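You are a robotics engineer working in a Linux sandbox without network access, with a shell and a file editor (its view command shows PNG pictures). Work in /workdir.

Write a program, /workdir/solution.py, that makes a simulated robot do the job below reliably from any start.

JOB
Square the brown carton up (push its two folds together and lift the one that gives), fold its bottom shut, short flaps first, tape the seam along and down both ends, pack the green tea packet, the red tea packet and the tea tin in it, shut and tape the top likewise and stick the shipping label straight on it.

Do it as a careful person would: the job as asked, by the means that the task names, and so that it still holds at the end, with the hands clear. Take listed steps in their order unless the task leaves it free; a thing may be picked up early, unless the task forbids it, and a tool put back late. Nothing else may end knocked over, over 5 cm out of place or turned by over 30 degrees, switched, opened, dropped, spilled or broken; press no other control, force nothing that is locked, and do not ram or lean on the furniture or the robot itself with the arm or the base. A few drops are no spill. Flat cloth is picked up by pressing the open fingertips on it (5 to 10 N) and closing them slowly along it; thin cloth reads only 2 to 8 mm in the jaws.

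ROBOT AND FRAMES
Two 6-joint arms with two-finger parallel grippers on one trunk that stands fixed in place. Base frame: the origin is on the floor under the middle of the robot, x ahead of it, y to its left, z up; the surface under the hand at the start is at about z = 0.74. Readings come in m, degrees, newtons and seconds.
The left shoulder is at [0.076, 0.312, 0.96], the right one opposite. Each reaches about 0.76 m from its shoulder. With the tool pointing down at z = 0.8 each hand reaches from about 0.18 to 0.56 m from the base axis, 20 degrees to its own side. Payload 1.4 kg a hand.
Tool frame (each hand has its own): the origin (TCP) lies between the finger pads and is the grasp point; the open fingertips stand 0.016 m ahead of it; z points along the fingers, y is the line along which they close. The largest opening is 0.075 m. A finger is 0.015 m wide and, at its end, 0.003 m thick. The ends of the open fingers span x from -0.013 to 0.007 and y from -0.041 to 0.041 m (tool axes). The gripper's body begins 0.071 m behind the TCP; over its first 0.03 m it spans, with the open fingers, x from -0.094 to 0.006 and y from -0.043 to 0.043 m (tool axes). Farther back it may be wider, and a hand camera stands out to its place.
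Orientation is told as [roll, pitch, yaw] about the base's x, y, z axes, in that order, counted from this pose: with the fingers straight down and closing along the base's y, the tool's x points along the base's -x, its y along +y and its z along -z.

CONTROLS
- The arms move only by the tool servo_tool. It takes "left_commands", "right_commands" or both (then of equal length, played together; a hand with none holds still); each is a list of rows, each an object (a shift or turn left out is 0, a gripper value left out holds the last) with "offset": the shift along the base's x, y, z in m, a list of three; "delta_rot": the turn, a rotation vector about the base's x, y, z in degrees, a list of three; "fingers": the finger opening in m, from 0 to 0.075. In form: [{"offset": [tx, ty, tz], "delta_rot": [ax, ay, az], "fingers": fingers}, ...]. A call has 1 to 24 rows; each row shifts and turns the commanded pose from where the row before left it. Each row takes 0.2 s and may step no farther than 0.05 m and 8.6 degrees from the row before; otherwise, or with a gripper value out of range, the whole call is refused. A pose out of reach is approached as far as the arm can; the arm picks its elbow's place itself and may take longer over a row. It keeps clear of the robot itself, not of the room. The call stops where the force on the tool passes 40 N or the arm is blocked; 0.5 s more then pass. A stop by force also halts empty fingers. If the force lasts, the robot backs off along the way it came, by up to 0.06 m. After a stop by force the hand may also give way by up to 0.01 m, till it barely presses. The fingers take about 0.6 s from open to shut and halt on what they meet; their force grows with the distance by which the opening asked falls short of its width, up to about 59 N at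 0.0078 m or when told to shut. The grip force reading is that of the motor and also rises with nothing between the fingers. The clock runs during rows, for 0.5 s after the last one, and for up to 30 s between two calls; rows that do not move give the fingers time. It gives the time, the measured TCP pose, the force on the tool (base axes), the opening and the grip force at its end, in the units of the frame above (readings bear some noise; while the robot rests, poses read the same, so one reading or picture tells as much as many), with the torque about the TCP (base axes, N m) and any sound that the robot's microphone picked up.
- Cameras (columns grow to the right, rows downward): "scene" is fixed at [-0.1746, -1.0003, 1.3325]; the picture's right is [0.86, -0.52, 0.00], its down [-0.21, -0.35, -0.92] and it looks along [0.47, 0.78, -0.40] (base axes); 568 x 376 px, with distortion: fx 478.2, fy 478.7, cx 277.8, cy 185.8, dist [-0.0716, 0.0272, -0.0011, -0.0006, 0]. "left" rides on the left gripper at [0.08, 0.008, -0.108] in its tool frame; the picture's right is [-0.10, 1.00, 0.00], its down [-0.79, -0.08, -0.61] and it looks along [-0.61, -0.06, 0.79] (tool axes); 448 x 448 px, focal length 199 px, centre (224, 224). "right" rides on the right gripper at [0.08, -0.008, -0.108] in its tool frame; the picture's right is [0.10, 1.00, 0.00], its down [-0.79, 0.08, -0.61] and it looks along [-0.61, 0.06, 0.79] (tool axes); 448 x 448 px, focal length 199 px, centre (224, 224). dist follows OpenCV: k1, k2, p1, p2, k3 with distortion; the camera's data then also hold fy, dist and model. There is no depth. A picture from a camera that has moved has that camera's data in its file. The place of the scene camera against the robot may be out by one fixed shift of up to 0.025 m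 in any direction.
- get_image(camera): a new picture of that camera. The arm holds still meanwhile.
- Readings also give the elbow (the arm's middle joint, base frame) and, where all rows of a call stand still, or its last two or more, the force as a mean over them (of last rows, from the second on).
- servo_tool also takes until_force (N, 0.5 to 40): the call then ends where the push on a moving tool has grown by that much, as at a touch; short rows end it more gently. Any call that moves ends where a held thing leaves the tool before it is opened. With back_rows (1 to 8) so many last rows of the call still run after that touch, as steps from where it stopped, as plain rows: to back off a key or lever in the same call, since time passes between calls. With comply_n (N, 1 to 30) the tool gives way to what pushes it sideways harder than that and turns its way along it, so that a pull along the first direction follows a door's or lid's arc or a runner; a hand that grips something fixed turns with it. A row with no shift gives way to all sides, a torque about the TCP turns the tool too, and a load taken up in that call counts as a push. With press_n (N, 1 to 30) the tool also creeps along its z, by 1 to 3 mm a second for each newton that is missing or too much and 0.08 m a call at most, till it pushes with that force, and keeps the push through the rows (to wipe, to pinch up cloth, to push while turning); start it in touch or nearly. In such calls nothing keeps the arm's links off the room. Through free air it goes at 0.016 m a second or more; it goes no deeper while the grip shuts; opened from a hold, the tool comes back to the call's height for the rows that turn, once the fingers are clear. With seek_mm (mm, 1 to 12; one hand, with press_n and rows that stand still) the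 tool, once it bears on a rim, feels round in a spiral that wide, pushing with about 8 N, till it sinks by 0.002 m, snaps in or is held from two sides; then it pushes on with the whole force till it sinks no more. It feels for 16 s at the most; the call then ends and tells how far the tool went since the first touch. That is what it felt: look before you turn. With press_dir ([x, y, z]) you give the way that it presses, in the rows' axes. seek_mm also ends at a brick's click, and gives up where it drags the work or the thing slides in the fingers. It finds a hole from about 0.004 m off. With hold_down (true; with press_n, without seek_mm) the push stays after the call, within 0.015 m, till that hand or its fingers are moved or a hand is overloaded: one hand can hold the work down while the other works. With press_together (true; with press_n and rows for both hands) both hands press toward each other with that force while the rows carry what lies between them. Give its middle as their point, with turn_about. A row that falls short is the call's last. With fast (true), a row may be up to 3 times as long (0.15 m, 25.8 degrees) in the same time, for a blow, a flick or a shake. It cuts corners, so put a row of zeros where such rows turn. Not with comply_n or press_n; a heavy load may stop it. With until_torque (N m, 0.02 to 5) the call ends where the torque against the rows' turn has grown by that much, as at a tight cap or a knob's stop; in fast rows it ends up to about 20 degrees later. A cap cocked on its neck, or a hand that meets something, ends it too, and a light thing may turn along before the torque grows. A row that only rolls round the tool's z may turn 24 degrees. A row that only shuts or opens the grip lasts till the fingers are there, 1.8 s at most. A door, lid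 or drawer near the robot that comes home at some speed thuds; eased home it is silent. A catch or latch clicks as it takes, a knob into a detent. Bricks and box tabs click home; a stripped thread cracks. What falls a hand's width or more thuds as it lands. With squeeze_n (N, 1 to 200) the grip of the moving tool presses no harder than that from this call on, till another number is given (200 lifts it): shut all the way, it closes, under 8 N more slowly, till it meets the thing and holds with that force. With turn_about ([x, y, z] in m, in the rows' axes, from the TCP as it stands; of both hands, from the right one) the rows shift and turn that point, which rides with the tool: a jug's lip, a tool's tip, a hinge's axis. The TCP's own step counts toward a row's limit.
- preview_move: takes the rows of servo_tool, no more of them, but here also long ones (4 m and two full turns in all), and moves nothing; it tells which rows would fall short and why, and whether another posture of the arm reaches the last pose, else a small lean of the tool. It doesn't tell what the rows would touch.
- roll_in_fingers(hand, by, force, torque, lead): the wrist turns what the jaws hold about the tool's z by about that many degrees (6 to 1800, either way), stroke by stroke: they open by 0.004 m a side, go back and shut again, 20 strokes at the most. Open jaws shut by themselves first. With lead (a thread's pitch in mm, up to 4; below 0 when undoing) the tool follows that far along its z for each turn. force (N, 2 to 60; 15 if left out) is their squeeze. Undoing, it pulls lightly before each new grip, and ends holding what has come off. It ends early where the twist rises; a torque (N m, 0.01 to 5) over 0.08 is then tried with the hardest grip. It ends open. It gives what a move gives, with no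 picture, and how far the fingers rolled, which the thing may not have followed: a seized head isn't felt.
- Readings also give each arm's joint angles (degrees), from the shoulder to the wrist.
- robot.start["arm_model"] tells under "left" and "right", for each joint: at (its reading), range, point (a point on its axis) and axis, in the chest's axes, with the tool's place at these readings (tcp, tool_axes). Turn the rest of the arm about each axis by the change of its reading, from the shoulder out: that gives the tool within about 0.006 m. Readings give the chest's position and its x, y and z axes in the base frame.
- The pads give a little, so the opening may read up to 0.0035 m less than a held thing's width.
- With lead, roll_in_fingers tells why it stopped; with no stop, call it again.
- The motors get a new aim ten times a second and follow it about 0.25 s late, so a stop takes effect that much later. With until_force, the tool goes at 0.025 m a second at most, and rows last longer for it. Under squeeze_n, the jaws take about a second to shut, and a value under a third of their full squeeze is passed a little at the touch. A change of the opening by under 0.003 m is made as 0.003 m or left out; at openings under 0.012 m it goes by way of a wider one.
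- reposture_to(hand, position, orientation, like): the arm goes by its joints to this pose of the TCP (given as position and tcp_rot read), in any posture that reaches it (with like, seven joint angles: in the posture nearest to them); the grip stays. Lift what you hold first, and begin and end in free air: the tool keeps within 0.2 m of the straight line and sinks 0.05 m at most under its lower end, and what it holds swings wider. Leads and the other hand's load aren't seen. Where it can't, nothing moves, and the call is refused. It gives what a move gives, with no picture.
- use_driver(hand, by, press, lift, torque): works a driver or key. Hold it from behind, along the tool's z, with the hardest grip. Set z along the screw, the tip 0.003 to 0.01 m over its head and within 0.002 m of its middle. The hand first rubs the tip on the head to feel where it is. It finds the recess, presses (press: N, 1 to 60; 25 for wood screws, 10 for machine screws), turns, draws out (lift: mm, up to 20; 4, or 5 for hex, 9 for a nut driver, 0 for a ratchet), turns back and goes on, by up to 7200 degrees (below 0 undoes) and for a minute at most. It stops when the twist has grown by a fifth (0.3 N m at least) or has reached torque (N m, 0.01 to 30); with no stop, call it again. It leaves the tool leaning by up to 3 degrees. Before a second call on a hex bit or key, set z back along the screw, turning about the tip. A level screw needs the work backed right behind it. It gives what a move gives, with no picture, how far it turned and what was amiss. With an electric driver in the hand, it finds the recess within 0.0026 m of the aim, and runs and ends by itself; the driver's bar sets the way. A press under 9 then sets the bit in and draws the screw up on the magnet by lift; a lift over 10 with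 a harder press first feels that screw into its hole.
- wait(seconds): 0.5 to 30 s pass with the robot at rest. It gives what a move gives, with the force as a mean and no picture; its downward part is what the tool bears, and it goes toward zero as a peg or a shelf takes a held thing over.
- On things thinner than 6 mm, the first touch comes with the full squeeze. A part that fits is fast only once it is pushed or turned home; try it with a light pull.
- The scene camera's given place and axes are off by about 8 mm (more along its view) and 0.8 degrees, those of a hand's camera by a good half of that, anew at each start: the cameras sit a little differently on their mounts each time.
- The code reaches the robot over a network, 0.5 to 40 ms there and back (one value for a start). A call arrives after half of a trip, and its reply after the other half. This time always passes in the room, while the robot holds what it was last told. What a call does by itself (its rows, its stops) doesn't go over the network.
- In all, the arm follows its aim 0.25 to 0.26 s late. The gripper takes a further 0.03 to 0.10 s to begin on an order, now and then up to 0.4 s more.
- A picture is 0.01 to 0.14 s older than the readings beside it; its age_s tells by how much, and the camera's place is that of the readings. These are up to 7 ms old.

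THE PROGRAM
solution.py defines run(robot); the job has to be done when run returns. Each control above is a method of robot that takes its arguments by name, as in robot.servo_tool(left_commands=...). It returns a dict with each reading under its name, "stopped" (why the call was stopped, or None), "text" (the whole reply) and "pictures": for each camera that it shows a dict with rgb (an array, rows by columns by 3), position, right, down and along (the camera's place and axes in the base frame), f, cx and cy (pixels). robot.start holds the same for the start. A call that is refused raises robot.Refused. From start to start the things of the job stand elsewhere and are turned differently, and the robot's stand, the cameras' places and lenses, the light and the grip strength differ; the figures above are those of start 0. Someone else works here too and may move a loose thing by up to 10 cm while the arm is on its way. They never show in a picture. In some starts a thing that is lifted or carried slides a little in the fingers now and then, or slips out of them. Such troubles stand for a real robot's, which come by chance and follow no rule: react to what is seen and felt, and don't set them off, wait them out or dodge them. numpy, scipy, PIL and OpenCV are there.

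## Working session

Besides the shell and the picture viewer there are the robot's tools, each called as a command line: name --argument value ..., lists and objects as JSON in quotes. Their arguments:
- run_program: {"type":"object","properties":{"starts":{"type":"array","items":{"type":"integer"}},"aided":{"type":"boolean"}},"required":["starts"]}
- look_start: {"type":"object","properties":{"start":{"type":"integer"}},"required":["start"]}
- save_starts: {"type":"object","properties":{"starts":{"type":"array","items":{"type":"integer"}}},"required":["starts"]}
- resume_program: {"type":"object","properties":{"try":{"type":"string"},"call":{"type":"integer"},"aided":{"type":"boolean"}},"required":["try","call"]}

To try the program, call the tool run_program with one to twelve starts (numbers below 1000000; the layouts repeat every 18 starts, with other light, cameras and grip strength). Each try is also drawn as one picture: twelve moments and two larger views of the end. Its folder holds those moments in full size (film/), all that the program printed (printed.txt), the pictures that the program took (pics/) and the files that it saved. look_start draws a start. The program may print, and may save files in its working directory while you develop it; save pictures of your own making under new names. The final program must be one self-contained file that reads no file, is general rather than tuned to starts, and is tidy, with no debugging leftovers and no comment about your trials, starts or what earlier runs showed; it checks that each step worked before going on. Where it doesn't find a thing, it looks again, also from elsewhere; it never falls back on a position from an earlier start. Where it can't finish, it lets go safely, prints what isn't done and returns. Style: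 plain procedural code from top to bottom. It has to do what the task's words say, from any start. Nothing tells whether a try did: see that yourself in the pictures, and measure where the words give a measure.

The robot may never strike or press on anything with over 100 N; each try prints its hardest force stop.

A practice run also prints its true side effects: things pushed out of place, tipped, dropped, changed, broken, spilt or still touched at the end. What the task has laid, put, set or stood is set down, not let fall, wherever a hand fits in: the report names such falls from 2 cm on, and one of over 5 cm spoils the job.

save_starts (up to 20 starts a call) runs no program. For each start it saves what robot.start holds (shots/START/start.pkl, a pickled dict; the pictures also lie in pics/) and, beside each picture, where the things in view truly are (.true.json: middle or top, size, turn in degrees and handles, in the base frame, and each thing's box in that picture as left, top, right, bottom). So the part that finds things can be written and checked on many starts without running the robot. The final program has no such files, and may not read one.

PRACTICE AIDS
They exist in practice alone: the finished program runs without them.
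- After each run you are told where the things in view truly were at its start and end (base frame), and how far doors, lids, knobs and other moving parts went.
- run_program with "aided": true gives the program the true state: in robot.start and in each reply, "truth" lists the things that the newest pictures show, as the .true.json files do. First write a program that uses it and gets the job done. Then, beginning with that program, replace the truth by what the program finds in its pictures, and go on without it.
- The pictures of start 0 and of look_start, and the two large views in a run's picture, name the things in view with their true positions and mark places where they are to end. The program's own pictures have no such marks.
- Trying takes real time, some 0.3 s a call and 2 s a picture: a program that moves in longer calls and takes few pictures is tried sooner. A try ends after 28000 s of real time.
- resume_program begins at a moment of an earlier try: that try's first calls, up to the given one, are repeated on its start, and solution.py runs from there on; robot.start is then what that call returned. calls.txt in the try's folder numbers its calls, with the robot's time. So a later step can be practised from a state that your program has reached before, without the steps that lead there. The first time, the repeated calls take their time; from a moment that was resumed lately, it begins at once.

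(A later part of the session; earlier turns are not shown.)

```bash
cd /workdir; cat src/3_vision.py; cat dev/ov.py | head -30
```

```text
# ---------------------------------------------------------------- pictures

def camera_pose(view, calibration):
    errors = calibration[SLOTS[view.camera]]
    if view.camera == "scene":
        return view.given[0] + errors[:3], turn(errors[3:]) @ view.given[1]
    _, tcp, axes = arm(view.camera, view.joints, errors)
    place, frame = S.mount[view.camera]
    return tcp + axes @ (place + errors[11:14]), axes @ turn(errors[14:]) @ frame


def place_camera(view):
    """Sets a picture's eye and axes from the calibration and the picture's own small error."""
    eye, axes = camera_pose(view, S.calibration)
    view.eye, view.axes = eye + view.error[:3], turn(view.error[3:]) @ axes


def camera_slopes(view):
    """How the camera's place and turn change with the calibration."""
    eye, axes = camera_pose(view, S.calibration)
    slopes = np.zeros((6, 40))
    for k in range(40)[SLOTS[view.camera]]:
        moved, turned = camera_pose(view, S.calibration + 1e-4 * np.eye(40)[k])
        slopes[:, k] = np.r_[moved - eye, turn_between(axes, turned)] / 1e-4
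    return slopes


def project(view, points):
    local = (points - view.eye) @ view.axes
    depth = np.maximum(local[..., 2], 0.01)
    x, y, lens = local[..., 0] / depth, local[..., 1] / depth, view.lens
    if lens.get("dist") is not None:
        k1, k2, p1, p2, k3 = lens["dist"]
        square = np.minimum(x * x + y * y, 2)
        scale = 1 + square * (k1 + square * (k2 + square * k3))
        x, y = (x * scale + 2 * p1 * x * y + p2 * (square + 2 * x * x), y * scale + p1 * (square + 2 * y * y) + 2 * p2 * x * y)
    return np.stack([lens["f"] * x + lens["cx"] - 0.5, lens.get("fy", lens["f"]) * y + lens["cy"] - 0.5], -1)


def pixel(image, places, *layer):
    x = np.clip(places[..., 0] + 0.5, 0, image.shape[1] - 1).astype(int)
    y = np.clip(places[..., 1] + 0.5, 0, image.shape[0] - 1).astype(int)
    return image[(y, x) + layer]


def mask_robot(view):
    """Marks the part of a picture that shows neither arm."""
    free = np.zeros(view.rgb.shape[:2], np.uint8)
    free[4:-4, 4:-4] = 1
    for hand, (joints, opening) in view.arms.items():
        if hand == view.camera:
            _, tcp, axes = arm(hand, joints)
            finger = np.array([(0.009, -0.002, 0.019), (0.009, 0.006, 0.019), (-0.011, -0.002, 0.019), (0.012, 0.026, -0.052),
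                               (0.012, 0.026, -0.07), (0.012, -0.002, -0.07), (-0.07, -0.002, -0.07)]) + opening / 2 * Y
            for side in (-1, 1):
                cv2.fillConvexPoly(free, cv2.convexHull(project(view, tcp + finger * [1, side, 1] @ axes.T).astype(np.int32)), 0)
            continue
        balls = arm_balls(hand, joints, opening)
        balls = np.vstack([balls[:HAND_BALLS], balls[-LINK_BALLS:], [np.r_[FEET[hand] - k * Z, 0.05] for k in (-0.03, 0.02, 0.08)]])
        for ball, place in zip(balls, project(view, balls[:, :3])):
            depth = (ball[:3] - view.eye) @ view.axes[:, 2]
            if depth > 0.04:
                cv2.circle(free, (int(place[0]), int(place[1])), int(view.lens["f"] * (ball[3] + 0.006) / depth), 0, -1)
    view.free = free > 0


def make_view(camera, picture):
    rgb = picture["rgb"] if camera == "scene" else picture["rgb"][:290]
    shade = np.log(cv2.GaussianBlur(rgb.astype(np.float32), (0, 0), 0.7) + 12)
    grey = shade.mean(2, keepdims=True)
    axes = Rotation.from_matrix(np.array([picture[k] for k in ("right", "down", "along")]).T).as_matrix()
    view = SimpleNamespace(camera=camera, rgb=rgb, lens=picture, given=(np.array(picture["position"]), axes),
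                           shade=0.7 * grey + 2 * (shade - grey), error=np.zeros(6), maps={},
                           arms={hand: (read_joints(hand), S.reply[hand + "_finger_gap"]) for hand in SIDES})
    if camera != "scene":
        tcp, tool = reading(camera)
        place, frame = S.mount.setdefault(camera, (tool.T @ (view.given[0] - tcp), tool.T @ axes))
        view.joints = solve(camera, view.given[0] - axes @ frame.T @ place, axes @ frame.T, NOMINAL)[0]
    place_camera(view)
    mask_robot(view)
    return view


def snap(camera):
    return make_view(camera, S.robot.get_image(camera=camera)["pictures"][camera])


def in_field(hand, points):
    """Whether a hand's camera points at one of these points."""
    eye, axes = camera_pose(SimpleNamespace(camera=hand, joints=read_joints(hand)), S.calibration)
    x, y, z = ((points - eye) @ axes).T
    return np.any((np.abs(x) < 1.2 * z) & (y > -1.2 * z) & (y < 0.4 * z))


def ramp(value, low, high):
    return np.clip((value - low) / (high - low), 0, 1)


def colour_map(view, colour):
    """How well each pixel fits a colour, from 0 to 1."""
    if colour not in view.maps:
        hue, depth, light = cv2.split(cv2.cvtColor(cv2.blur(view.rgb.astype(np.float32) / 255, (3, 3)), cv2.COLOR_RGB2HSV))
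        if colour == "black":
            fits = ramp(light, 0.45, 0.3) * ramp(depth, 0.6, 0.45)
        elif colour == "white":
            fits = ramp(light, 0.45, 0.65) * ramp(depth, 0.25, 0.15)
        else:
            middle, width, least = {"card": (32, 12, 0.3), "tape": (30, 12, 0.6), "yellow": (53, 10, 0.42),
                                    "red": (0, 14, 0.35), "green": (130, 35, 0.3)}[colour]
            fits = ramp(np.abs(wrap(hue - middle)), width + 4, width - 4) * ramp(depth, least - 0.08, least + 0.08) * ramp(light, 0.1, 0.2)
            if colour in ("red", "green"):  # the white print on the packets counts too
                fits = np.maximum(fits, binary_fill_holes(fits > 0.3) & (fits <= 0.3))
        view.maps[colour] = fits.astype(np.float16)
    return view.maps[colour]


def edge_map(view, blur):
    """How near each pixel is to an edge, from 0 to 255, for eight directions of the edge."""
    if blur not in view.maps:
        across, down = (cv2.Sobel(view.shade, cv2.CV_32F, k, 1 - k, scale=0.25) for k in (1, 0))
        rise = [np.linalg.norm(swing(down, -across, 22.5 * k), axis=2).astype(np.float32) for k in range(8)]
        reach = np.ones((int(blur) // 2 * 2 + 1,) * 2, np.uint8)
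        edges = [(255 * ramp(rise[k] - 2 * rise[k - 4], 0.03, 0.13)).astype(np.uint8) for k in range(8)]
        view.maps[blur] = np.dstack([cv2.GaussianBlur(cv2.dilate(edge, reach), (0, 0), blur / 2) for edge in edges])
    return view.maps[blur]


def normals(view, points, directions):
    places = project(view, points)
    return places, unit((project(view, points + 0.001 * directions) - places)[..., ::-1] * [-1, 1] + 1e-9)


def edge_steps(view, places, normal, reach):
    """The picture's contrast along each normal, at every half pixel within reach."""
    steps = np.arange(-reach - 1, reach + 1.1, 0.5)
    line = places[:, None] + steps[:, None] * normal[:, None]
    shade = sum(cv2.remap(view.shade, (line + k * normal[:, None, ::-1] * [1, -1]).astype(np.float32), None,
                          cv2.INTER_LINEAR, borderMode=cv2.BORDER_REPLICATE) for k in (-1.5, 0, 1.5)) / 3
    return steps[2:-2], np.linalg.norm(shade[:, 4:] - shade[:, :-4], axis=2)


def match_edges(view, points, directions, reach):
    """The pixels from each point to the picture's edge, their weights, and pixels per m moved."""
    places, normal = normals(view, points, directions)
    steps, contrast = edge_steps(view, places, normal, reach + 1)
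    before, middle, after = contrast[:, :-2], contrast[:, 1:-1], contrast[:, 2:]
    merit = (middle >= before) * (middle > after) * np.minimum(middle, 0.25) * np.exp(-1.4 * (steps[1:-1] / reach) ** 2)
    best = np.arange(len(points)), merit.argmax(1)
    miss = steps[1:-1][best[1]] + np.clip((after - before)[best] / ((2 * middle - before - after)[best] + 1e-9), -1, 1) / 4
    weight = ramp(middle[best], 0.04, 0.12) * (merit[best] > 0) / (1 + (miss / (0.35 * reach)) ** 2)
    slopes = np.stack([((project(view, points + 1e-4 * axis) - places) * normal).sum(1) / 1e-4 for axis in EYE], 1)
    return miss, weight, slopes


def in_sight(view, points, solids):
    sight = pixel(view.free, project(view, points))
    sight[sight] = ~hidden(view.eye, points[sight], solids + ROBOT_BODY)
    return sight


# ---------------------------------------------------------------- finding things

def features(view, solids, blockers, most=120):
    """The edge points that a picture should show, and points inside the solids by colour."""
    points, directions = outline(solids)
    shown = np.flatnonzero(~hidden(view.eye, points, solids + blockers))
    shown = shown[::len(shown) // most + 1]
    patches = {}
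    for s in solids:
        if s.colour:
            inner = s.centre + (rim(s.half, s.round)[:, :3] * 0.75) @ s.axes.T
            patches[s.colour] = np.vstack([patches.get(s.colour, inner[:0]), inner[~hidden(view.eye, inner, blockers + [b for b in solids if b.colour != s.colour])]])
    return points[shown], directions[shown], {colour: p[::len(p) * 3 // most + 1] for colour, p in patches.items() if len(p)}


def evidence(view, feature, pivot, moves, blur):
    """How well a picture bears each move (shift and turn about a pivot) of the features out."""
    points, directions, patches = feature
    turns = np.swapaxes(turn(moves[:, 3:]), 1, 2).astype(np.float32)
    shifts = (pivot + moves[:, None, :3]).astype(np.float32)
    places, normal = normals(view, (points - pivot) @ turns + shifts, directions @ turns)
    direction = np.round(heading(normal) / 22.5 - 4).astype(int) % 8
    score = ((pixel(edge_map(view, blur), places, direction) / 255 - 0.25) * pixel(view.free, places)).sum(1) / max(len(points), 40)
    for colour, inner in patches.items():
        places = project(view, (inner - pivot) @ turns + shifts)
        score += ((pixel(colour_map(view, colour), places) - 0.45) * pixel(view.free, places)).sum(1) / max(len(inner), 15) / len(patches)
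    return score


def anneal(score, moves, fine):
    """The best move: tries the given ones, then ever closer round the best of them."""
    random = np.random.default_rng(0)
    for blur, scale, keep in ((8, 4, 24), (6, 2, 12), (4, 1, 6), (2, 0.5, 3), (2, 0, 1)):
        scores = np.concatenate([score(part, blur) for part in np.array_split(moves, len(moves) // 500 + 1)])
        best = moves[np.argsort(-scores)[:keep]]
        moves = np.vstack([best, np.repeat(best, 12 + 120 // keep, 0) + scale * fine * random.normal(size=(keep * (12 + 120 // keep), 6))])
    return best[0], scores.max()


def search(views, name, reach, twist):
    """Looks for a thing on the table, within a reach and a turn of where it is thought to be."""
    state = S.things[name]
    blockers = all_solids([name]) + ROBOT_BODY if np.max(reach) < 0.05 else []
    shown = [(view, features(view, solids_of(name), blockers)) for view in views]
    moves = np.random.default_rng(0).uniform(-1, 1, (int(300 + 12000 * np.max(reach)), 6)) * np.r_[reach * np.ones(2), 0, 0, 0, twist]
    moves[0] = 0
    move, score = anneal(lambda moves, blur: sum(evidence(view, feature, state[:3], moves, blur) for view, feature in shown),
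                         moves, np.array([0.0025, 0.0025, 0, 0, 0, min(twist / 4, 2)]))
    state[:6] += move
    return score


def align(view, slack=0):
    """Turns and shifts a picture's camera till the known things fit; they may be off by `slack`."""
    view.error = np.zeros(6)
    place_camera(view)
    slopes = camera_slopes(view)
    spread = slopes @ np.linalg.inv(S.information) @ slopes.T + np.diag(PICTURE_DOUBT ** 2 + [slack ** 2, slack ** 2, 0, 0, 0, 0])
    shown = [features(view, solids_of(name), all_solids([name]), 70) for name in S.things]
    moves = np.random.default_rng(0).multivariate_normal(np.zeros(6), spread, 1500)
    view.error = -anneal(lambda moves, blur: sum(evidence(view, feature, view.eye, moves, blur) for feature in shown),
                         moves, np.minimum(np.sqrt(np.diag(spread)) / 4, [0.0015] * 3 + [0.3] * 3))[0]
    place_camera(view)
    mask_robot(view)


PICTURE_DOUBT = np.array([0.0012] * 3 + [0.22] * 3)


def fit(views, doubts, reaches=(4, 3, 3, 2, 2), learn=False):
    """Fits things to the pictures' edges; `doubts` tells how far off each one's state may be.

    Gives for each thing the share of its edges that was found and how unsure its state stays.
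    With `learn` the calibration keeps what the pictures tell about it."""
    free = [(name, k) for name, doubt in doubts.items() for k in np.flatnonzero(doubt)]
    first = 40 + len(free)
    size = first + 6 * len(views)
    calibration = S.calibration.copy()
    for view in views:
        eye, axes = camera_pose(view, calibration)
        view.error = np.r_[view.eye - eye, turn_between(axes, view.axes)]
    offset = np.r_[np.zeros(first), np.concatenate([view.error for view in views])]
    slopes = [camera_slopes(view) for view in views]
    for reach in reaches:
        doubt = [[doubts[name][k] for name, k in free]]
        for view in views:
            stray = np.sqrt(1 + np.mean((view.error / PICTURE_DOUBT) ** 2) / 2)
            doubt.append(PICTURE_DOUBT * (0.1 if view.camera == "scene" else stray))
        normal = np.diag(np.r_[np.zeros(40), np.concatenate(doubt) ** -2.0])
        normal[:40, :40] = S.information
        pull = -normal @ offset
        solids, found = all_solids(), {}
        for view in views:
            place_camera(view)
        for name in doubts:
            points, directions = outline(solids_of(name))
            columns = [40 + i for i, (owner, _) in enumerate(free) if owner == name]
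            motion = np.zeros((len(points), 3, len(columns)))
            for i, k in enumerate(np.flatnonzero(doubts[name])):
                nudged = S.things[name] + 1e-4 * np.eye(len(S.things[name]))[k]
                motion[:, :, i] = (outline(solids_of(name, nudged))[0] - points) / 1e-4
            weights = [np.zeros(5)]
            for i, view in enumerate(views):
                sight = in_sight(view, points, solids)
                if sight.any():
                    miss, weight, slope = match_edges(view, points[sight], directions[sight], reach)
                    camera = -np.hstack([slope, np.radians(np.cross(points[sight] - view.eye, slope))])
                    rows = np.hstack([camera @ slopes[i], np.einsum("ni,nik->nk", slope, motion[sight]), camera])
                    used = np.r_[0:40, columns, first + 6 * i:first + 6 * i + 6].astype(int)
                    normal[np.ix_(used, used)] += rows.T @ (weight[:, None] * rows)
                    pull[used] += rows.T @ (weight * miss)
                    weights.append(weight)
            found[name] = np.concatenate(weights).mean()
        step = np.linalg.solve(normal, pull)
        offset += step
        S.calibration = calibration + offset[:40]
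        for (name, k), change in zip(free, step[40:]):
            S.things[name][k] += change
        for view, error in zip(views, offset[first:].reshape(-1, 6)):
            view.error = error
    for view in views:
        place_camera(view)
    spread = np.linalg.inv(normal)
    unsure = {name: np.zeros(len(doubt)) for name, doubt in doubts.items()}
    for i, (name, k) in enumerate(free):
        unsure[name][k] = np.sqrt(spread[40 + i, 40 + i])
    if learn:
        S.information = np.linalg.inv(spread[:40, :40] + np.diag((0.02 * CALIBRATION_DOUBT) ** 2))
    else:
        S.calibration = calibration
    return found, unsure


def calibrate_mount(hand, views):
    """Finds how a hand's camera sits from the edges of its own fingers."""
    lines = np.array([[(7, 2.6, 16), (8.5, 6.4, -12.1)], [(8.5, 6.4, -12.1), (9.8, 22.5, -53.5)], [(-7.2, 0, 13.3), (-33.1, 0, -24.4)]]) / 1000
    share = np.linspace(0.1, 0.9, 16)[:, None, None]
    finger = (lines[:, 0] + share * (lines[:, 1] - lines[:, 0])).reshape(-1, 3) + views[0].arms[hand][1] / 2 * Y
    points = np.vstack([finger, finger * [1, -1, 1]])
    directions = np.tile(unit(lines[:, 1] - lines[:, 0]), (32, 1)) * np.repeat([[1, 1, 1], [1, -1, 1]], 48, 0)
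    slots = slice(SLOTS[hand].start + 11, SLOTS[hand].stop)
    errors, prior = np.zeros(6), np.diag(CALIBRATION_DOUBT[slots] ** -2)
    for reach in (40, 15, 4, 3, 2, 2):
        eye, axes = S.mount[hand][0] + errors[:3], turn(errors[3:]) @ S.mount[hand][1]
        views = [SimpleNamespace(shade=view.shade, lens=view.lens, eye=eye, axes=axes) for view in views]
        matches = [match_edges(view, points, directions, reach) for view in views]
        rows = -np.hstack([matches[0][2], np.radians(np.cross(points - eye, matches[0][2]))])
        if reach > 4:
            contrast = np.mean([np.minimum(edge_steps(view, *normals(view, points, directions), reach)[1], 0.4) for view in views], 0)
            shifts = np.random.default_rng(0).normal(size=(6000, 3)) * reach * 0.00016
            steps = np.clip(2 * (shifts @ rows[:, :3].T + reach) + 0.5, 0, 4 * reach).astype(int)
            errors[:3] += shifts[cv2.blur(contrast, (9, 1))[np.arange(len(points)), steps].mean(1).argmax()]
        else:
            normal = prior + np.mean([rows.T @ (weight[:, None] * rows) for _, weight, _ in matches], 0)
            errors += np.linalg.solve(normal, np.mean([rows.T @ (weight * miss) for miss, weight, _ in matches], 0) - prior @ errors)
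    S.calibration[slots] = errors
    S.information[slots, slots] = np.linalg.inv(np.linalg.inv(normal) + np.diag([0.0006 ** 2] * 3 + [0.2 ** 2] * 3))


"""ov.py run:look[,run:look..] [refit]: overlay of the fitted things on the pictures of looks"""
import pickle,sys,cv2,numpy as np
sys.path.insert(0,'/workdir/dev')
from main import *
import spy
def load(run,n):
    D=pickle.load(open(f'/workdir/runs/{run}/look_{n}.pkl','rb')); vars(S).update(D['S'])
    for v in D['views']:
        shade=np.log(cv2.GaussianBlur(v.rgb.astype(np.float32),(0,0),0.7)+12); g=shade.mean(2,keepdims=True); v.shade=0.7*g+2*(shade-g); v.maps={}; mask_robot(v)
    return D
def draw(v,sc=1.25):
    im=cv2.resize(v.rgb[:,:,::-1],None,fx=sc,fy=sc,interpolation=cv2.INTER_CUBIC); sol=all_solids()
    for name in S.things:
        p=outline(solids_of(name))[0]
        for x,y in (project(v,p[in_sight(v,p,sol)])+0.5)*sc: cv2.circle(im,(int(x),int(y)),1,(255,0,0) if name=='carton' else (255,0,255),-1)
    return im
def sheet(ims,cols=3,size=(520,340)):
    ims=[cv2.resize(i,size,interpolation=cv2.INTER_AREA) for i in ims]
    while len(ims)%cols: ims.append(ims[0]*0)
    cv2.imwrite('/workdir/pics/a.png',np.vstack([np.hstack(ims[k:k+cols]) for k in range(0,len(ims),cols)]))
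if __name__=='__main__':
    ims=[]
    for a in sys.argv[1].split(','):
        D=load(*a.split(':')); r=measure(D['views'],*D['a']); print(a,r,spy.fmt(S.things[D['a'][0]]),'TRUE',spy.fmt(spy.true_carton(D['truth'])))
        ims+=[draw(v) for v in D['views'][:3]]
    sheet(ims)
```

```bash
cd /workdir; cat /tmp/bash_jobs.1000/c81f81cad945/stdout | head -80; cat /tmp/bash_jobs.1000/c81f81cad945/stderr | head
```

```text
0 spot [420. -96.] #8 RELAY[340. -11. -10.]
1 spot [ 420. -197.] #7 carry:c6{}
2 spot [420. -93.] #6 roll_tape:r[sp25 room72 arm1] #8 RELAY[536. -28. -25.]
3 spot [ 420. -186.]
4 spot [ 480. -297.] #1 drag_flat:c17{2l:sp5(j2),red te2(b11)} #4 fold:c51{10l:carton-8(b7) 15r:sp4(j3)} #5 fold:c6{} #6 carry:c18{} take:c10{4r:tape g-6(b6)} grip:r[sp19 room-4 arm153] #7 carry:c8{9r:carton3(b7)} #11 fold:c21{10l:carton-1(b7)} #13 carry:c10{} #14 take:c9{4r:tape g-13(b22)} grip:r[sp40 room-3 arm283]
5 spot [ 420. -103.] #1 come_down:c4{} #2 come_down:c6{9l:carton3(b14)} #8 RELAY[353. -38. -10.]
6 spot [ 420. -246.] #7 carry:c6{}
7 spot [ 370. -141.] #8 RELAY[392. -56. -10.] #9 RELAY[392. -56. -10.] #12 fold:c3{} #13 carry:c4{}
16 spot [414. -97.] #8 RELAY[345. -32. -10.]
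8 spot [ 420. -103.] #8 RELAY[357. -18. -10.]
9 spot [ 425. -229.] #8 take:c28{1l:feeder1(b22) 2l:feeder-6(b22)} take:l[sp12 room1 arm339] creep:l[sp19 room-5 arm339] grip:l[sp21 room-5 arm342] set_within_reach:l[sp14 room-5 arm339] RELAY[385. -94. -10.] #9 take:c15{2l:feeder-3(b21)} creep:l[sp25 room-2 arm301] grip:l[sp25 room-2 arm301] RELAY[385. -94. -10.] #10 RELAY[ 385. -114.    0.]
10 spot [ 412. -166.] #8 RELAY[321. -81. -25.] #9 RELAY[321. -81. -25.]
11 spot [ 424. -148.] #8 RELAY[504. -63. -10.]
12 spot [ 420. -195.] #7 carry:c6{} #8 RELAY[ 361. -110.  -10.]
13 spot [ 382. -191.] #8 RELAY[347. -91. -10.] #9 RELAY[327. -91. -10.] #13 carry:c4{}
14 spot [ 439. -161.] #6 roll_tape:r[sp34 room92 arm-1] roll_over_edge:r[sp34 room89 arm0] #8 RELAY[399. -76. -10.]
15 spot [ 420. -143.] #8 RELAY[344. -78. -10.] #9 set_down:l[sp39 room95 arm0] RELAY[344. -78. -10.]
17 spot [ 419. -111.] #8 RELAY[345. -11. -10.] #9 take:c16{}

real	9m57.932s
user	16m29.756s
sys	0m10.706s
```

```bash
cd /workdir; cat src/3_vision.py
```

```text
# ---------------------------------------------------------------- pictures

def camera_pose(view, calibration):
    errors = calibration[SLOTS[view.camera]]
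    if view.camera == "scene":
        return view.given[0] + errors[:3], turn(errors[3:]) @ view.given[1]
    _, tcp, axes = arm(view.camera, view.joints, errors)
    place, frame = S.mount[view.camera]
    return tcp + axes @ (place + errors[11:14]), axes @ turn(errors[14:]) @ frame


def place_camera(view):
    """Sets a picture's eye and axes from the calibration and the picture's own small error."""
    eye, axes = camera_pose(view, S.calibration)
    view.eye, view.axes = eye + view.error[:3], turn(view.error[3:]) @ axes


def camera_slopes(view):
    """How the camera's place and turn change with the calibration."""
    eye, axes = camera_pose(view, S.calibration)
    slopes = np.zeros((6, 40))
    for k in range(40)[SLOTS[view.camera]]:
        moved, turned = camera_pose(view, S.calibration + 1e-4 * np.eye(40)[k])
        slopes[:, k] = np.r_[moved - eye, turn_between(axes, turned)] / 1e-4
    return slopes


def project(view, points):
    local = (points - view.eye) @ view.axes
    depth = np.maximum(local[..., 2], 0.01)
    x, y, lens = local[..., 0] / depth, local[..., 1] / depth, view.lens
    if lens.get("dist") is not None:
        k1, k2, p1, p2, k3 = lens["dist"]
        square = np.minimum(x * x + y * y, 2)
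        scale = 1 + square * (k1 + square * (k2 + square * k3))
        x, y = (x * scale + 2 * p1 * x * y + p2 * (square + 2 * x * x), y * scale + p1 * (square + 2 * y * y) + 2 * p2 * x * y)
    return np.stack([lens["f"] * x + lens["cx"] - 0.5, lens.get("fy", lens["f"]) * y + lens["cy"] - 0.5], -1)


def pixel(image, places, *layer):
    x = np.clip(places[..., 0] + 0.5, 0, image.shape[1] - 1).astype(int)
    y = np.clip(places[..., 1] + 0.5, 0, image.shape[0] - 1).astype(int)
    return image[(y, x) + layer]


def mask_robot(view):
    """Marks the part of a picture that shows neither arm."""
    free = np.zeros(view.rgb.shape[:2], np.uint8)
    free[4:-4, 4:-4] = 1
    for hand, (joints, opening) in view.arms.items():
        if hand == view.camera:
            _, tcp, axes = arm(hand, joints)
            finger = np.array([(0.009, -0.002, 0.019), (0.009, 0.006, 0.019), (-0.011, -0.002, 0.019), (0.012, 0.026, -0.052),
                               (0.012, 0.026, -0.07), (0.012, -0.002, -0.07), (-0.07, -0.002, -0.07)]) + opening / 2 * Y
            for side in (-1, 1):
                cv2.fillConvexPoly(free, cv2.convexHull(project(view, tcp + finger * [1, side, 1] @ axes.T).astype(np.int32)), 0)
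            continue
        balls = arm_balls(hand, joints, opening)
        balls = np.vstack([balls[:HAND_BALLS], balls[-LINK_BALLS:], [np.r_[FEET[hand] - k * Z, 0.05] for k in (-0.03, 0.02, 0.08)]])
        for ball, place in zip(balls, project(view, balls[:, :3])):
            depth = (ball[:3] - view.eye) @ view.axes[:, 2]
            if depth > 0.04:
                cv2.circle(free, (int(place[0]), int(place[1])), int(view.lens["f"] * (ball[3] + 0.006) / depth), 0, -1)
    view.free = free > 0


def make_view(camera, picture):
    rgb = picture["rgb"] if camera == "scene" else picture["rgb"][:290]
    shade = np.log(cv2.GaussianBlur(rgb.astype(np.float32), (0, 0), 0.7) + 12)
    grey = shade.mean(2, keepdims=True)
    axes = Rotation.from_matrix(np.array([picture[k] for k in ("right", "down", "along")]).T).as_matrix()
    view = SimpleNamespace(camera=camera, rgb=rgb, lens=picture, given=(np.array(picture["position"]), axes),
                           shade=0.7 * grey + 2 * (shade - grey), error=np.zeros(6), maps={},
                           arms={hand: (read_joints(hand), S.reply[hand + "_finger_gap"]) for hand in SIDES})
    if camera != "scene":
        tcp, tool = reading(camera)
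        place, frame = S.mount.setdefault(camera, (tool.T @ (view.given[0] - tcp), tool.T @ axes))
        view.joints = solve(camera, view.given[0] - axes @ frame.T @ place, axes @ frame.T, NOMINAL)[0]
    place_camera(view)
    mask_robot(view)
    return view


def snap(camera):
    return make_view(camera, S.robot.get_image(camera=camera)["pictures"][camera])


def in_field(hand, points):
    """Whether a hand's camera points at one of these points."""
    eye, axes = camera_pose(SimpleNamespace(camera=hand, joints=read_joints(hand)), S.calibration)
    x, y, z = ((points - eye) @ axes).T
    return np.any((np.abs(x) < 1.2 * z) & (y > -1.2 * z) & (y < 0.4 * z))


def ramp(value, low, high):
    return np.clip((value - low) / (high - low), 0, 1)


def colour_map(view, colour):
    """How well each pixel fits a colour, from 0 to 1."""
    if colour not in view.maps:
        hue, depth, light = cv2.split(cv2.cvtColor(cv2.blur(view.rgb.astype(np.float32) / 255, (3, 3)), cv2.COLOR_RGB2HSV))
        if colour == "black":
            fits = ramp(light, 0.45, 0.3) * ramp(depth, 0.6, 0.45)
        elif colour == "white":
            fits = ramp(light, 0.45, 0.65) * ramp(depth, 0.25, 0.15)
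        else:
            middle, width, least = {"card": (32, 12, 0.3), "tape": (30, 12, 0.6), "yellow": (53, 10, 0.42),
                                    "red": (0, 14, 0.35), "green": (130, 35, 0.3)}[colour]
            fits = ramp(np.abs(wrap(hue - middle)), width + 4, width - 4) * ramp(depth, least - 0.08, least + 0.08) * ramp(light, 0.1, 0.2)
            if colour in ("red", "green"):  # the white print on the packets counts too
                fits = np.maximum(fits, binary_fill_holes(fits > 0.3) & (fits <= 0.3))
        view.maps[colour] = fits.astype(np.float16)
    return view.maps[colour]


def edge_map(view, blur):
    """How near each pixel is to an edge, from 0 to 255, for eight directions of the edge."""
    if blur not in view.maps:
        across, down = (cv2.Sobel(view.shade, cv2.CV_32F, k, 1 - k, scale=0.25) for k in (1, 0))
        rise = [np.linalg.norm(swing(down, -across, 22.5 * k), axis=2).astype(np.float32) for k in range(8)]
        reach = np.ones((int(blur) // 2 * 2 + 1,) * 2, np.uint8)
        edges = [(255 * ramp(rise[k] - 2 * rise[k - 4], 0.03, 0.13)).astype(np.uint8) for k in range(8)]
        view.maps[blur] = np.dstack([cv2.GaussianBlur(cv2.dilate(edge, reach), (0, 0), blur / 2) for edge in edges])
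    return view.maps[blur]


def normals(view, points, directions):
    places = project(view, points)
    return places, unit((project(view, points + 0.001 * directions) - places)[..., ::-1] * [-1, 1] + 1e-9)


def edge_steps(view, places, normal, reach):
    """The picture's contrast along each normal, at every half pixel within reach."""
    steps = np.arange(-reach - 1, reach + 1.1, 0.5)
    line = places[:, None] + steps[:, None] * normal[:, None]
    shade = sum(cv2.remap(view.shade, (line + k * normal[:, None, ::-1] * [1, -1]).astype(np.float32), None,
                          cv2.INTER_LINEAR, borderMode=cv2.BORDER_REPLICATE) for k in (-1.5, 0, 1.5)) / 3
    return steps[2:-2], np.linalg.norm(shade[:, 4:] - shade[:, :-4], axis=2)


def match_edges(view, points, directions, reach):
    """The pixels from each point to the picture's edge, their weights, and pixels per m moved."""
    places, normal = normals(view, points, directions)
    steps, contrast = edge_steps(view, places, normal, reach + 1)
    before, middle, after = contrast[:, :-2], contrast[:, 1:-1], contrast[:, 2:]
    merit = (middle >= before) * (middle > after) * np.minimum(middle, 0.25) * np.exp(-1.4 * (steps[1:-1] / reach) ** 2)
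    best = np.arange(len(points)), merit.argmax(1)
    miss = steps[1:-1][best[1]] + np.clip((after - before)[best] / ((2 * middle - before - after)[best] + 1e-9), -1, 1) / 4
    weight = ramp(middle[best], 0.04, 0.12) * (merit[best] > 0) / (1 + (miss / (0.35 * reach)) ** 2)
    slopes = np.stack([((project(view, points + 1e-4 * axis) - places) * normal).sum(1) / 1e-4 for axis in EYE], 1)
    return miss, weight, slopes


def in_sight(view, points, solids):
    sight = pixel(view.free, project(view, points))
    sight[sight] = ~hidden(view.eye, points[sight], solids + ROBOT_BODY)
    return sight


# ---------------------------------------------------------------- finding things

def features(view, solids, blockers, most=120):
    """The edge points that a picture should show, and points inside the solids by colour."""
    points, directions = outline(solids)
    shown = np.flatnonzero(~hidden(view.eye, points, solids + blockers))
    shown = shown[::len(shown) // most + 1]
    patches = {}
    for s in solids:
        if s.colour:
            inner = s.centre + (rim(s.half, s.round)[:, :3] * 0.75) @ s.axes.T
            patches[s.colour] = np.vstack([patches.get(s.colour, inner[:0]), inner[~hidden(view.eye, inner, blockers + [b for b in solids if b.colour != s.colour])]])
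    return points[shown], directions[shown], {colour: p[::len(p) * 3 // most + 1] for colour, p in patches.items() if len(p)}


def evidence(view, feature, pivot, moves, blur):
    """How well a picture bears each move (shift and turn about a pivot) of the features out."""
    points, directions, patches = feature
    turns = np.swapaxes(turn(moves[:, 3:]), 1, 2).astype(np.float32)
    shifts = (pivot + moves[:, None, :3]).astype(np.float32)
    places, normal = normals(view, (points - pivot) @ turns + shifts, directions @ turns)
    direction = np.round(heading(normal) / 22.5 - 4).astype(int) % 8
    score = ((pixel(edge_map(view, blur), places, direction) / 255 - 0.25) * pixel(view.free, places)).sum(1) / max(len(points), 40)
    for colour, inner in patches.items():
        places = project(view, (inner - pivot) @ turns + shifts)
        score += ((pixel(colour_map(view, colour), places) - 0.45) * pixel(view.free, places)).sum(1) / max(len(inner), 15) / len(patches)
    return score


def anneal(score, moves, fine):
    """The best move: tries the given ones, then ever closer round the best of them."""
    random = np.random.default_rng(0)
    for blur, scale, keep in ((8, 4, 24), (6, 2, 12), (4, 1, 6), (2, 0.5, 3), (2, 0, 1)):
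        scores = np.concatenate([score(part, blur) for part in np.array_split(moves, len(moves) // 500 + 1)])
        best = moves[np.argsort(-scores)[:keep]]
        moves = np.vstack([best, np.repeat(best, 12 + 120 // keep, 0) + scale * fine * random.normal(size=(keep * (12 + 120 // keep), 6))])
    return best[0], scores.max()


def search(views, name, reach, twist):
    """Looks for a thing on the table, within a reach and a turn of where it is thought to be."""
    state = S.things[name]
    blockers = all_solids([name]) + ROBOT_BODY if np.max(reach) < 0.05 else []
    shown = [(view, features(view, solids_of(name), blockers)) for view in views]
    moves = np.random.default_rng(0).uniform(-1, 1, (int(300 + 12000 * np.max(reach)), 6)) * np.r_[reach * np.ones(2), 0, 0, 0, twist]
    moves[0] = 0
    move, score = anneal(lambda moves, blur: sum(evidence(view, feature, state[:3], moves, blur) for view, feature in shown),
                         moves, np.array([0.0025, 0.0025, 0, 0, 0, min(twist / 4, 2)]))
    state[:6] += move
    return score


def align(view, slack=0):
    """Turns and shifts a picture's camera till the known things fit; they may be off by `slack`."""
    view.error = np.zeros(6)
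    place_camera(view)
    slopes = camera_slopes(view)
    spread = slopes @ np.linalg.inv(S.information) @ slopes.T + np.diag(PICTURE_DOUBT ** 2 + [slack ** 2, slack ** 2, 0, 0, 0, 0])
    shown = [features(view, solids_of(name), all_solids([name]), 70) for name in S.things]
    moves = np.random.default_rng(0).multivariate_normal(np.zeros(6), spread, 1500)
    view.error = -anneal(lambda moves, blur: sum(evidence(view, feature, view.eye, moves, blur) for feature in shown),
                         moves, np.minimum(np.sqrt(np.diag(spread)) / 4, [0.0015] * 3 + [0.3] * 3))[0]
    place_camera(view)
    mask_robot(view)


PICTURE_DOUBT = np.array([0.0012] * 3 + [0.22] * 3)


def fit(views, doubts, reaches=(4, 3, 3, 2, 2), learn=False):
    """Fits things to the pictures' edges; `doubts` tells how far off each one's state may be.

    Gives for each thing the share of its edges that was found and how unsure its state stays.
    With `learn` the calibration keeps what the pictures tell about it."""
    free = [(name, k) for name, doubt in doubts.items() for k in np.flatnonzero(doubt)]
    first = 40 + len(free)
    size = first + 6 * len(views)
    calibration = S.calibration.copy()
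    for view in views:
        eye, axes = camera_pose(view, calibration)
        view.error = np.r_[view.eye - eye, turn_between(axes, view.axes)]
    offset = np.r_[np.zeros(first), np.concatenate([view.error for view in views])]
    slopes = [camera_slopes(view) for view in views]
    for reach in reaches:
        doubt = [[doubts[name][k] for name, k in free]]
        for view in views:
            stray = np.sqrt(1 + np.mean((view.error / PICTURE_DOUBT) ** 2) / 2)
            doubt.append(PICTURE_DOUBT * (0.1 if view.camera == "scene" else stray))
        normal = np.diag(np.r_[np.zeros(40), np.concatenate(doubt) ** -2.0])
        normal[:40, :40] = S.information
        pull = -normal @ offset
        solids, found = all_solids(), {}
        for view in views:
            place_camera(view)
        for name in doubts:
            points, directions = outline(solids_of(name))
            columns = [40 + i for i, (owner, _) in enumerate(free) if owner == name]
            motion = np.zeros((len(points), 3, len(columns)))
            for i, k in enumerate(np.flatnonzero(doubts[name])):
                nudged = S.things[name] + 1e-4 * np.eye(len(S.things[name]))[k]
                motion[:, :, i] = (outline(solids_of(name, nudged))[0] - points) / 1e-4
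            weights = [np.zeros(5)]
            for i, view in enumerate(views):
                sight = in_sight(view, points, solids)
                if sight.any():
                    miss, weight, slope = match_edges(view, points[sight], directions[sight], reach)
                    camera = -np.hstack([slope, np.radians(np.cross(points[sight] - view.eye, slope))])
                    rows = np.hstack([camera @ slopes[i], np.einsum("ni,nik->nk", slope, motion[sight]), camera])
                    used = np.r_[0:40, columns, first + 6 * i:first + 6 * i + 6].astype(int)
                    normal[np.ix_(used, used)] += rows.T @ (weight[:, None] * rows)
                    pull[used] += rows.T @ (weight * miss)
                    weights.append(weight)
            found[name] = np.concatenate(weights).mean()
        step = np.linalg.solve(normal, pull)
        offset += step
        S.calibration = calibration + offset[:40]
        for (name, k), change in zip(free, step[40:]):
            S.things[name][k] += change
        for view, error in zip(views, offset[first:].reshape(-1, 6)):
            view.error = error
    for view in views:
        place_camera(view)
    spread = np.linalg.inv(normal)
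    unsure = {name: np.zeros(len(doubt)) for name, doubt in doubts.items()}
    for i, (name, k) in enumerate(free):
        unsure[name][k] = np.sqrt(spread[40 + i, 40 + i])
    if learn:
        S.information = np.linalg.inv(spread[:40, :40] + np.diag((0.02 * CALIBRATION_DOUBT) ** 2))
    else:
        S.calibration = calibration
    return found, unsure


def calibrate_mount(hand, views):
    """Finds how a hand's camera sits from the edges of its own fingers."""
    lines = np.array([[(7, 2.6, 16), (8.5, 6.4, -12.1)], [(8.5, 6.4, -12.1), (9.8, 22.5, -53.5)], [(-7.2, 0, 13.3), (-33.1, 0, -24.4)]]) / 1000
    share = np.linspace(0.1, 0.9, 16)[:, None, None]
    finger = (lines[:, 0] + share * (lines[:, 1] - lines[:, 0])).reshape(-1, 3) + views[0].arms[hand][1] / 2 * Y
    points = np.vstack([finger, finger * [1, -1, 1]])
    directions = np.tile(unit(lines[:, 1] - lines[:, 0]), (32, 1)) * np.repeat([[1, 1, 1], [1, -1, 1]], 48, 0)
    slots = slice(SLOTS[hand].start + 11, SLOTS[hand].stop)
    errors, prior = np.zeros(6), np.diag(CALIBRATION_DOUBT[slots] ** -2)
    for reach in (40, 15, 4, 3, 2, 2):
        eye, axes = S.mount[hand][0] + errors[:3], turn(errors[3:]) @ S.mount[hand][1]
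        views = [SimpleNamespace(shade=view.shade, lens=view.lens, eye=eye, axes=axes) for view in views]
        matches = [match_edges(view, points, directions, reach) for view in views]
        rows = -np.hstack([matches[0][2], np.radians(np.cross(points - eye, matches[0][2]))])
        if reach > 4:
            contrast = np.mean([np.minimum(edge_steps(view, *normals(view, points, directions), reach)[1], 0.4) for view in views], 0)
            shifts = np.random.default_rng(0).normal(size=(6000, 3)) * reach * 0.00016
            steps = np.clip(2 * (shifts @ rows[:, :3].T + reach) + 0.5, 0, 4 * reach).astype(int)
            errors[:3] += shifts[cv2.blur(contrast, (9, 1))[np.arange(len(points)), steps].mean(1).argmax()]
        else:
            normal = prior + np.mean([rows.T @ (weight[:, None] * rows) for _, weight, _ in matches], 0)
            errors += np.linalg.solve(normal, np.mean([rows.T @ (weight * miss) for miss, weight, _ in matches], 0) - prior @ errors)
    S.calibration[slots] = errors
    S.information[slots, slots] = np.linalg.inv(np.linalg.inv(normal) + np.diag([0.0006 ** 2] * 3 + [0.2 ** 2] * 3))
```

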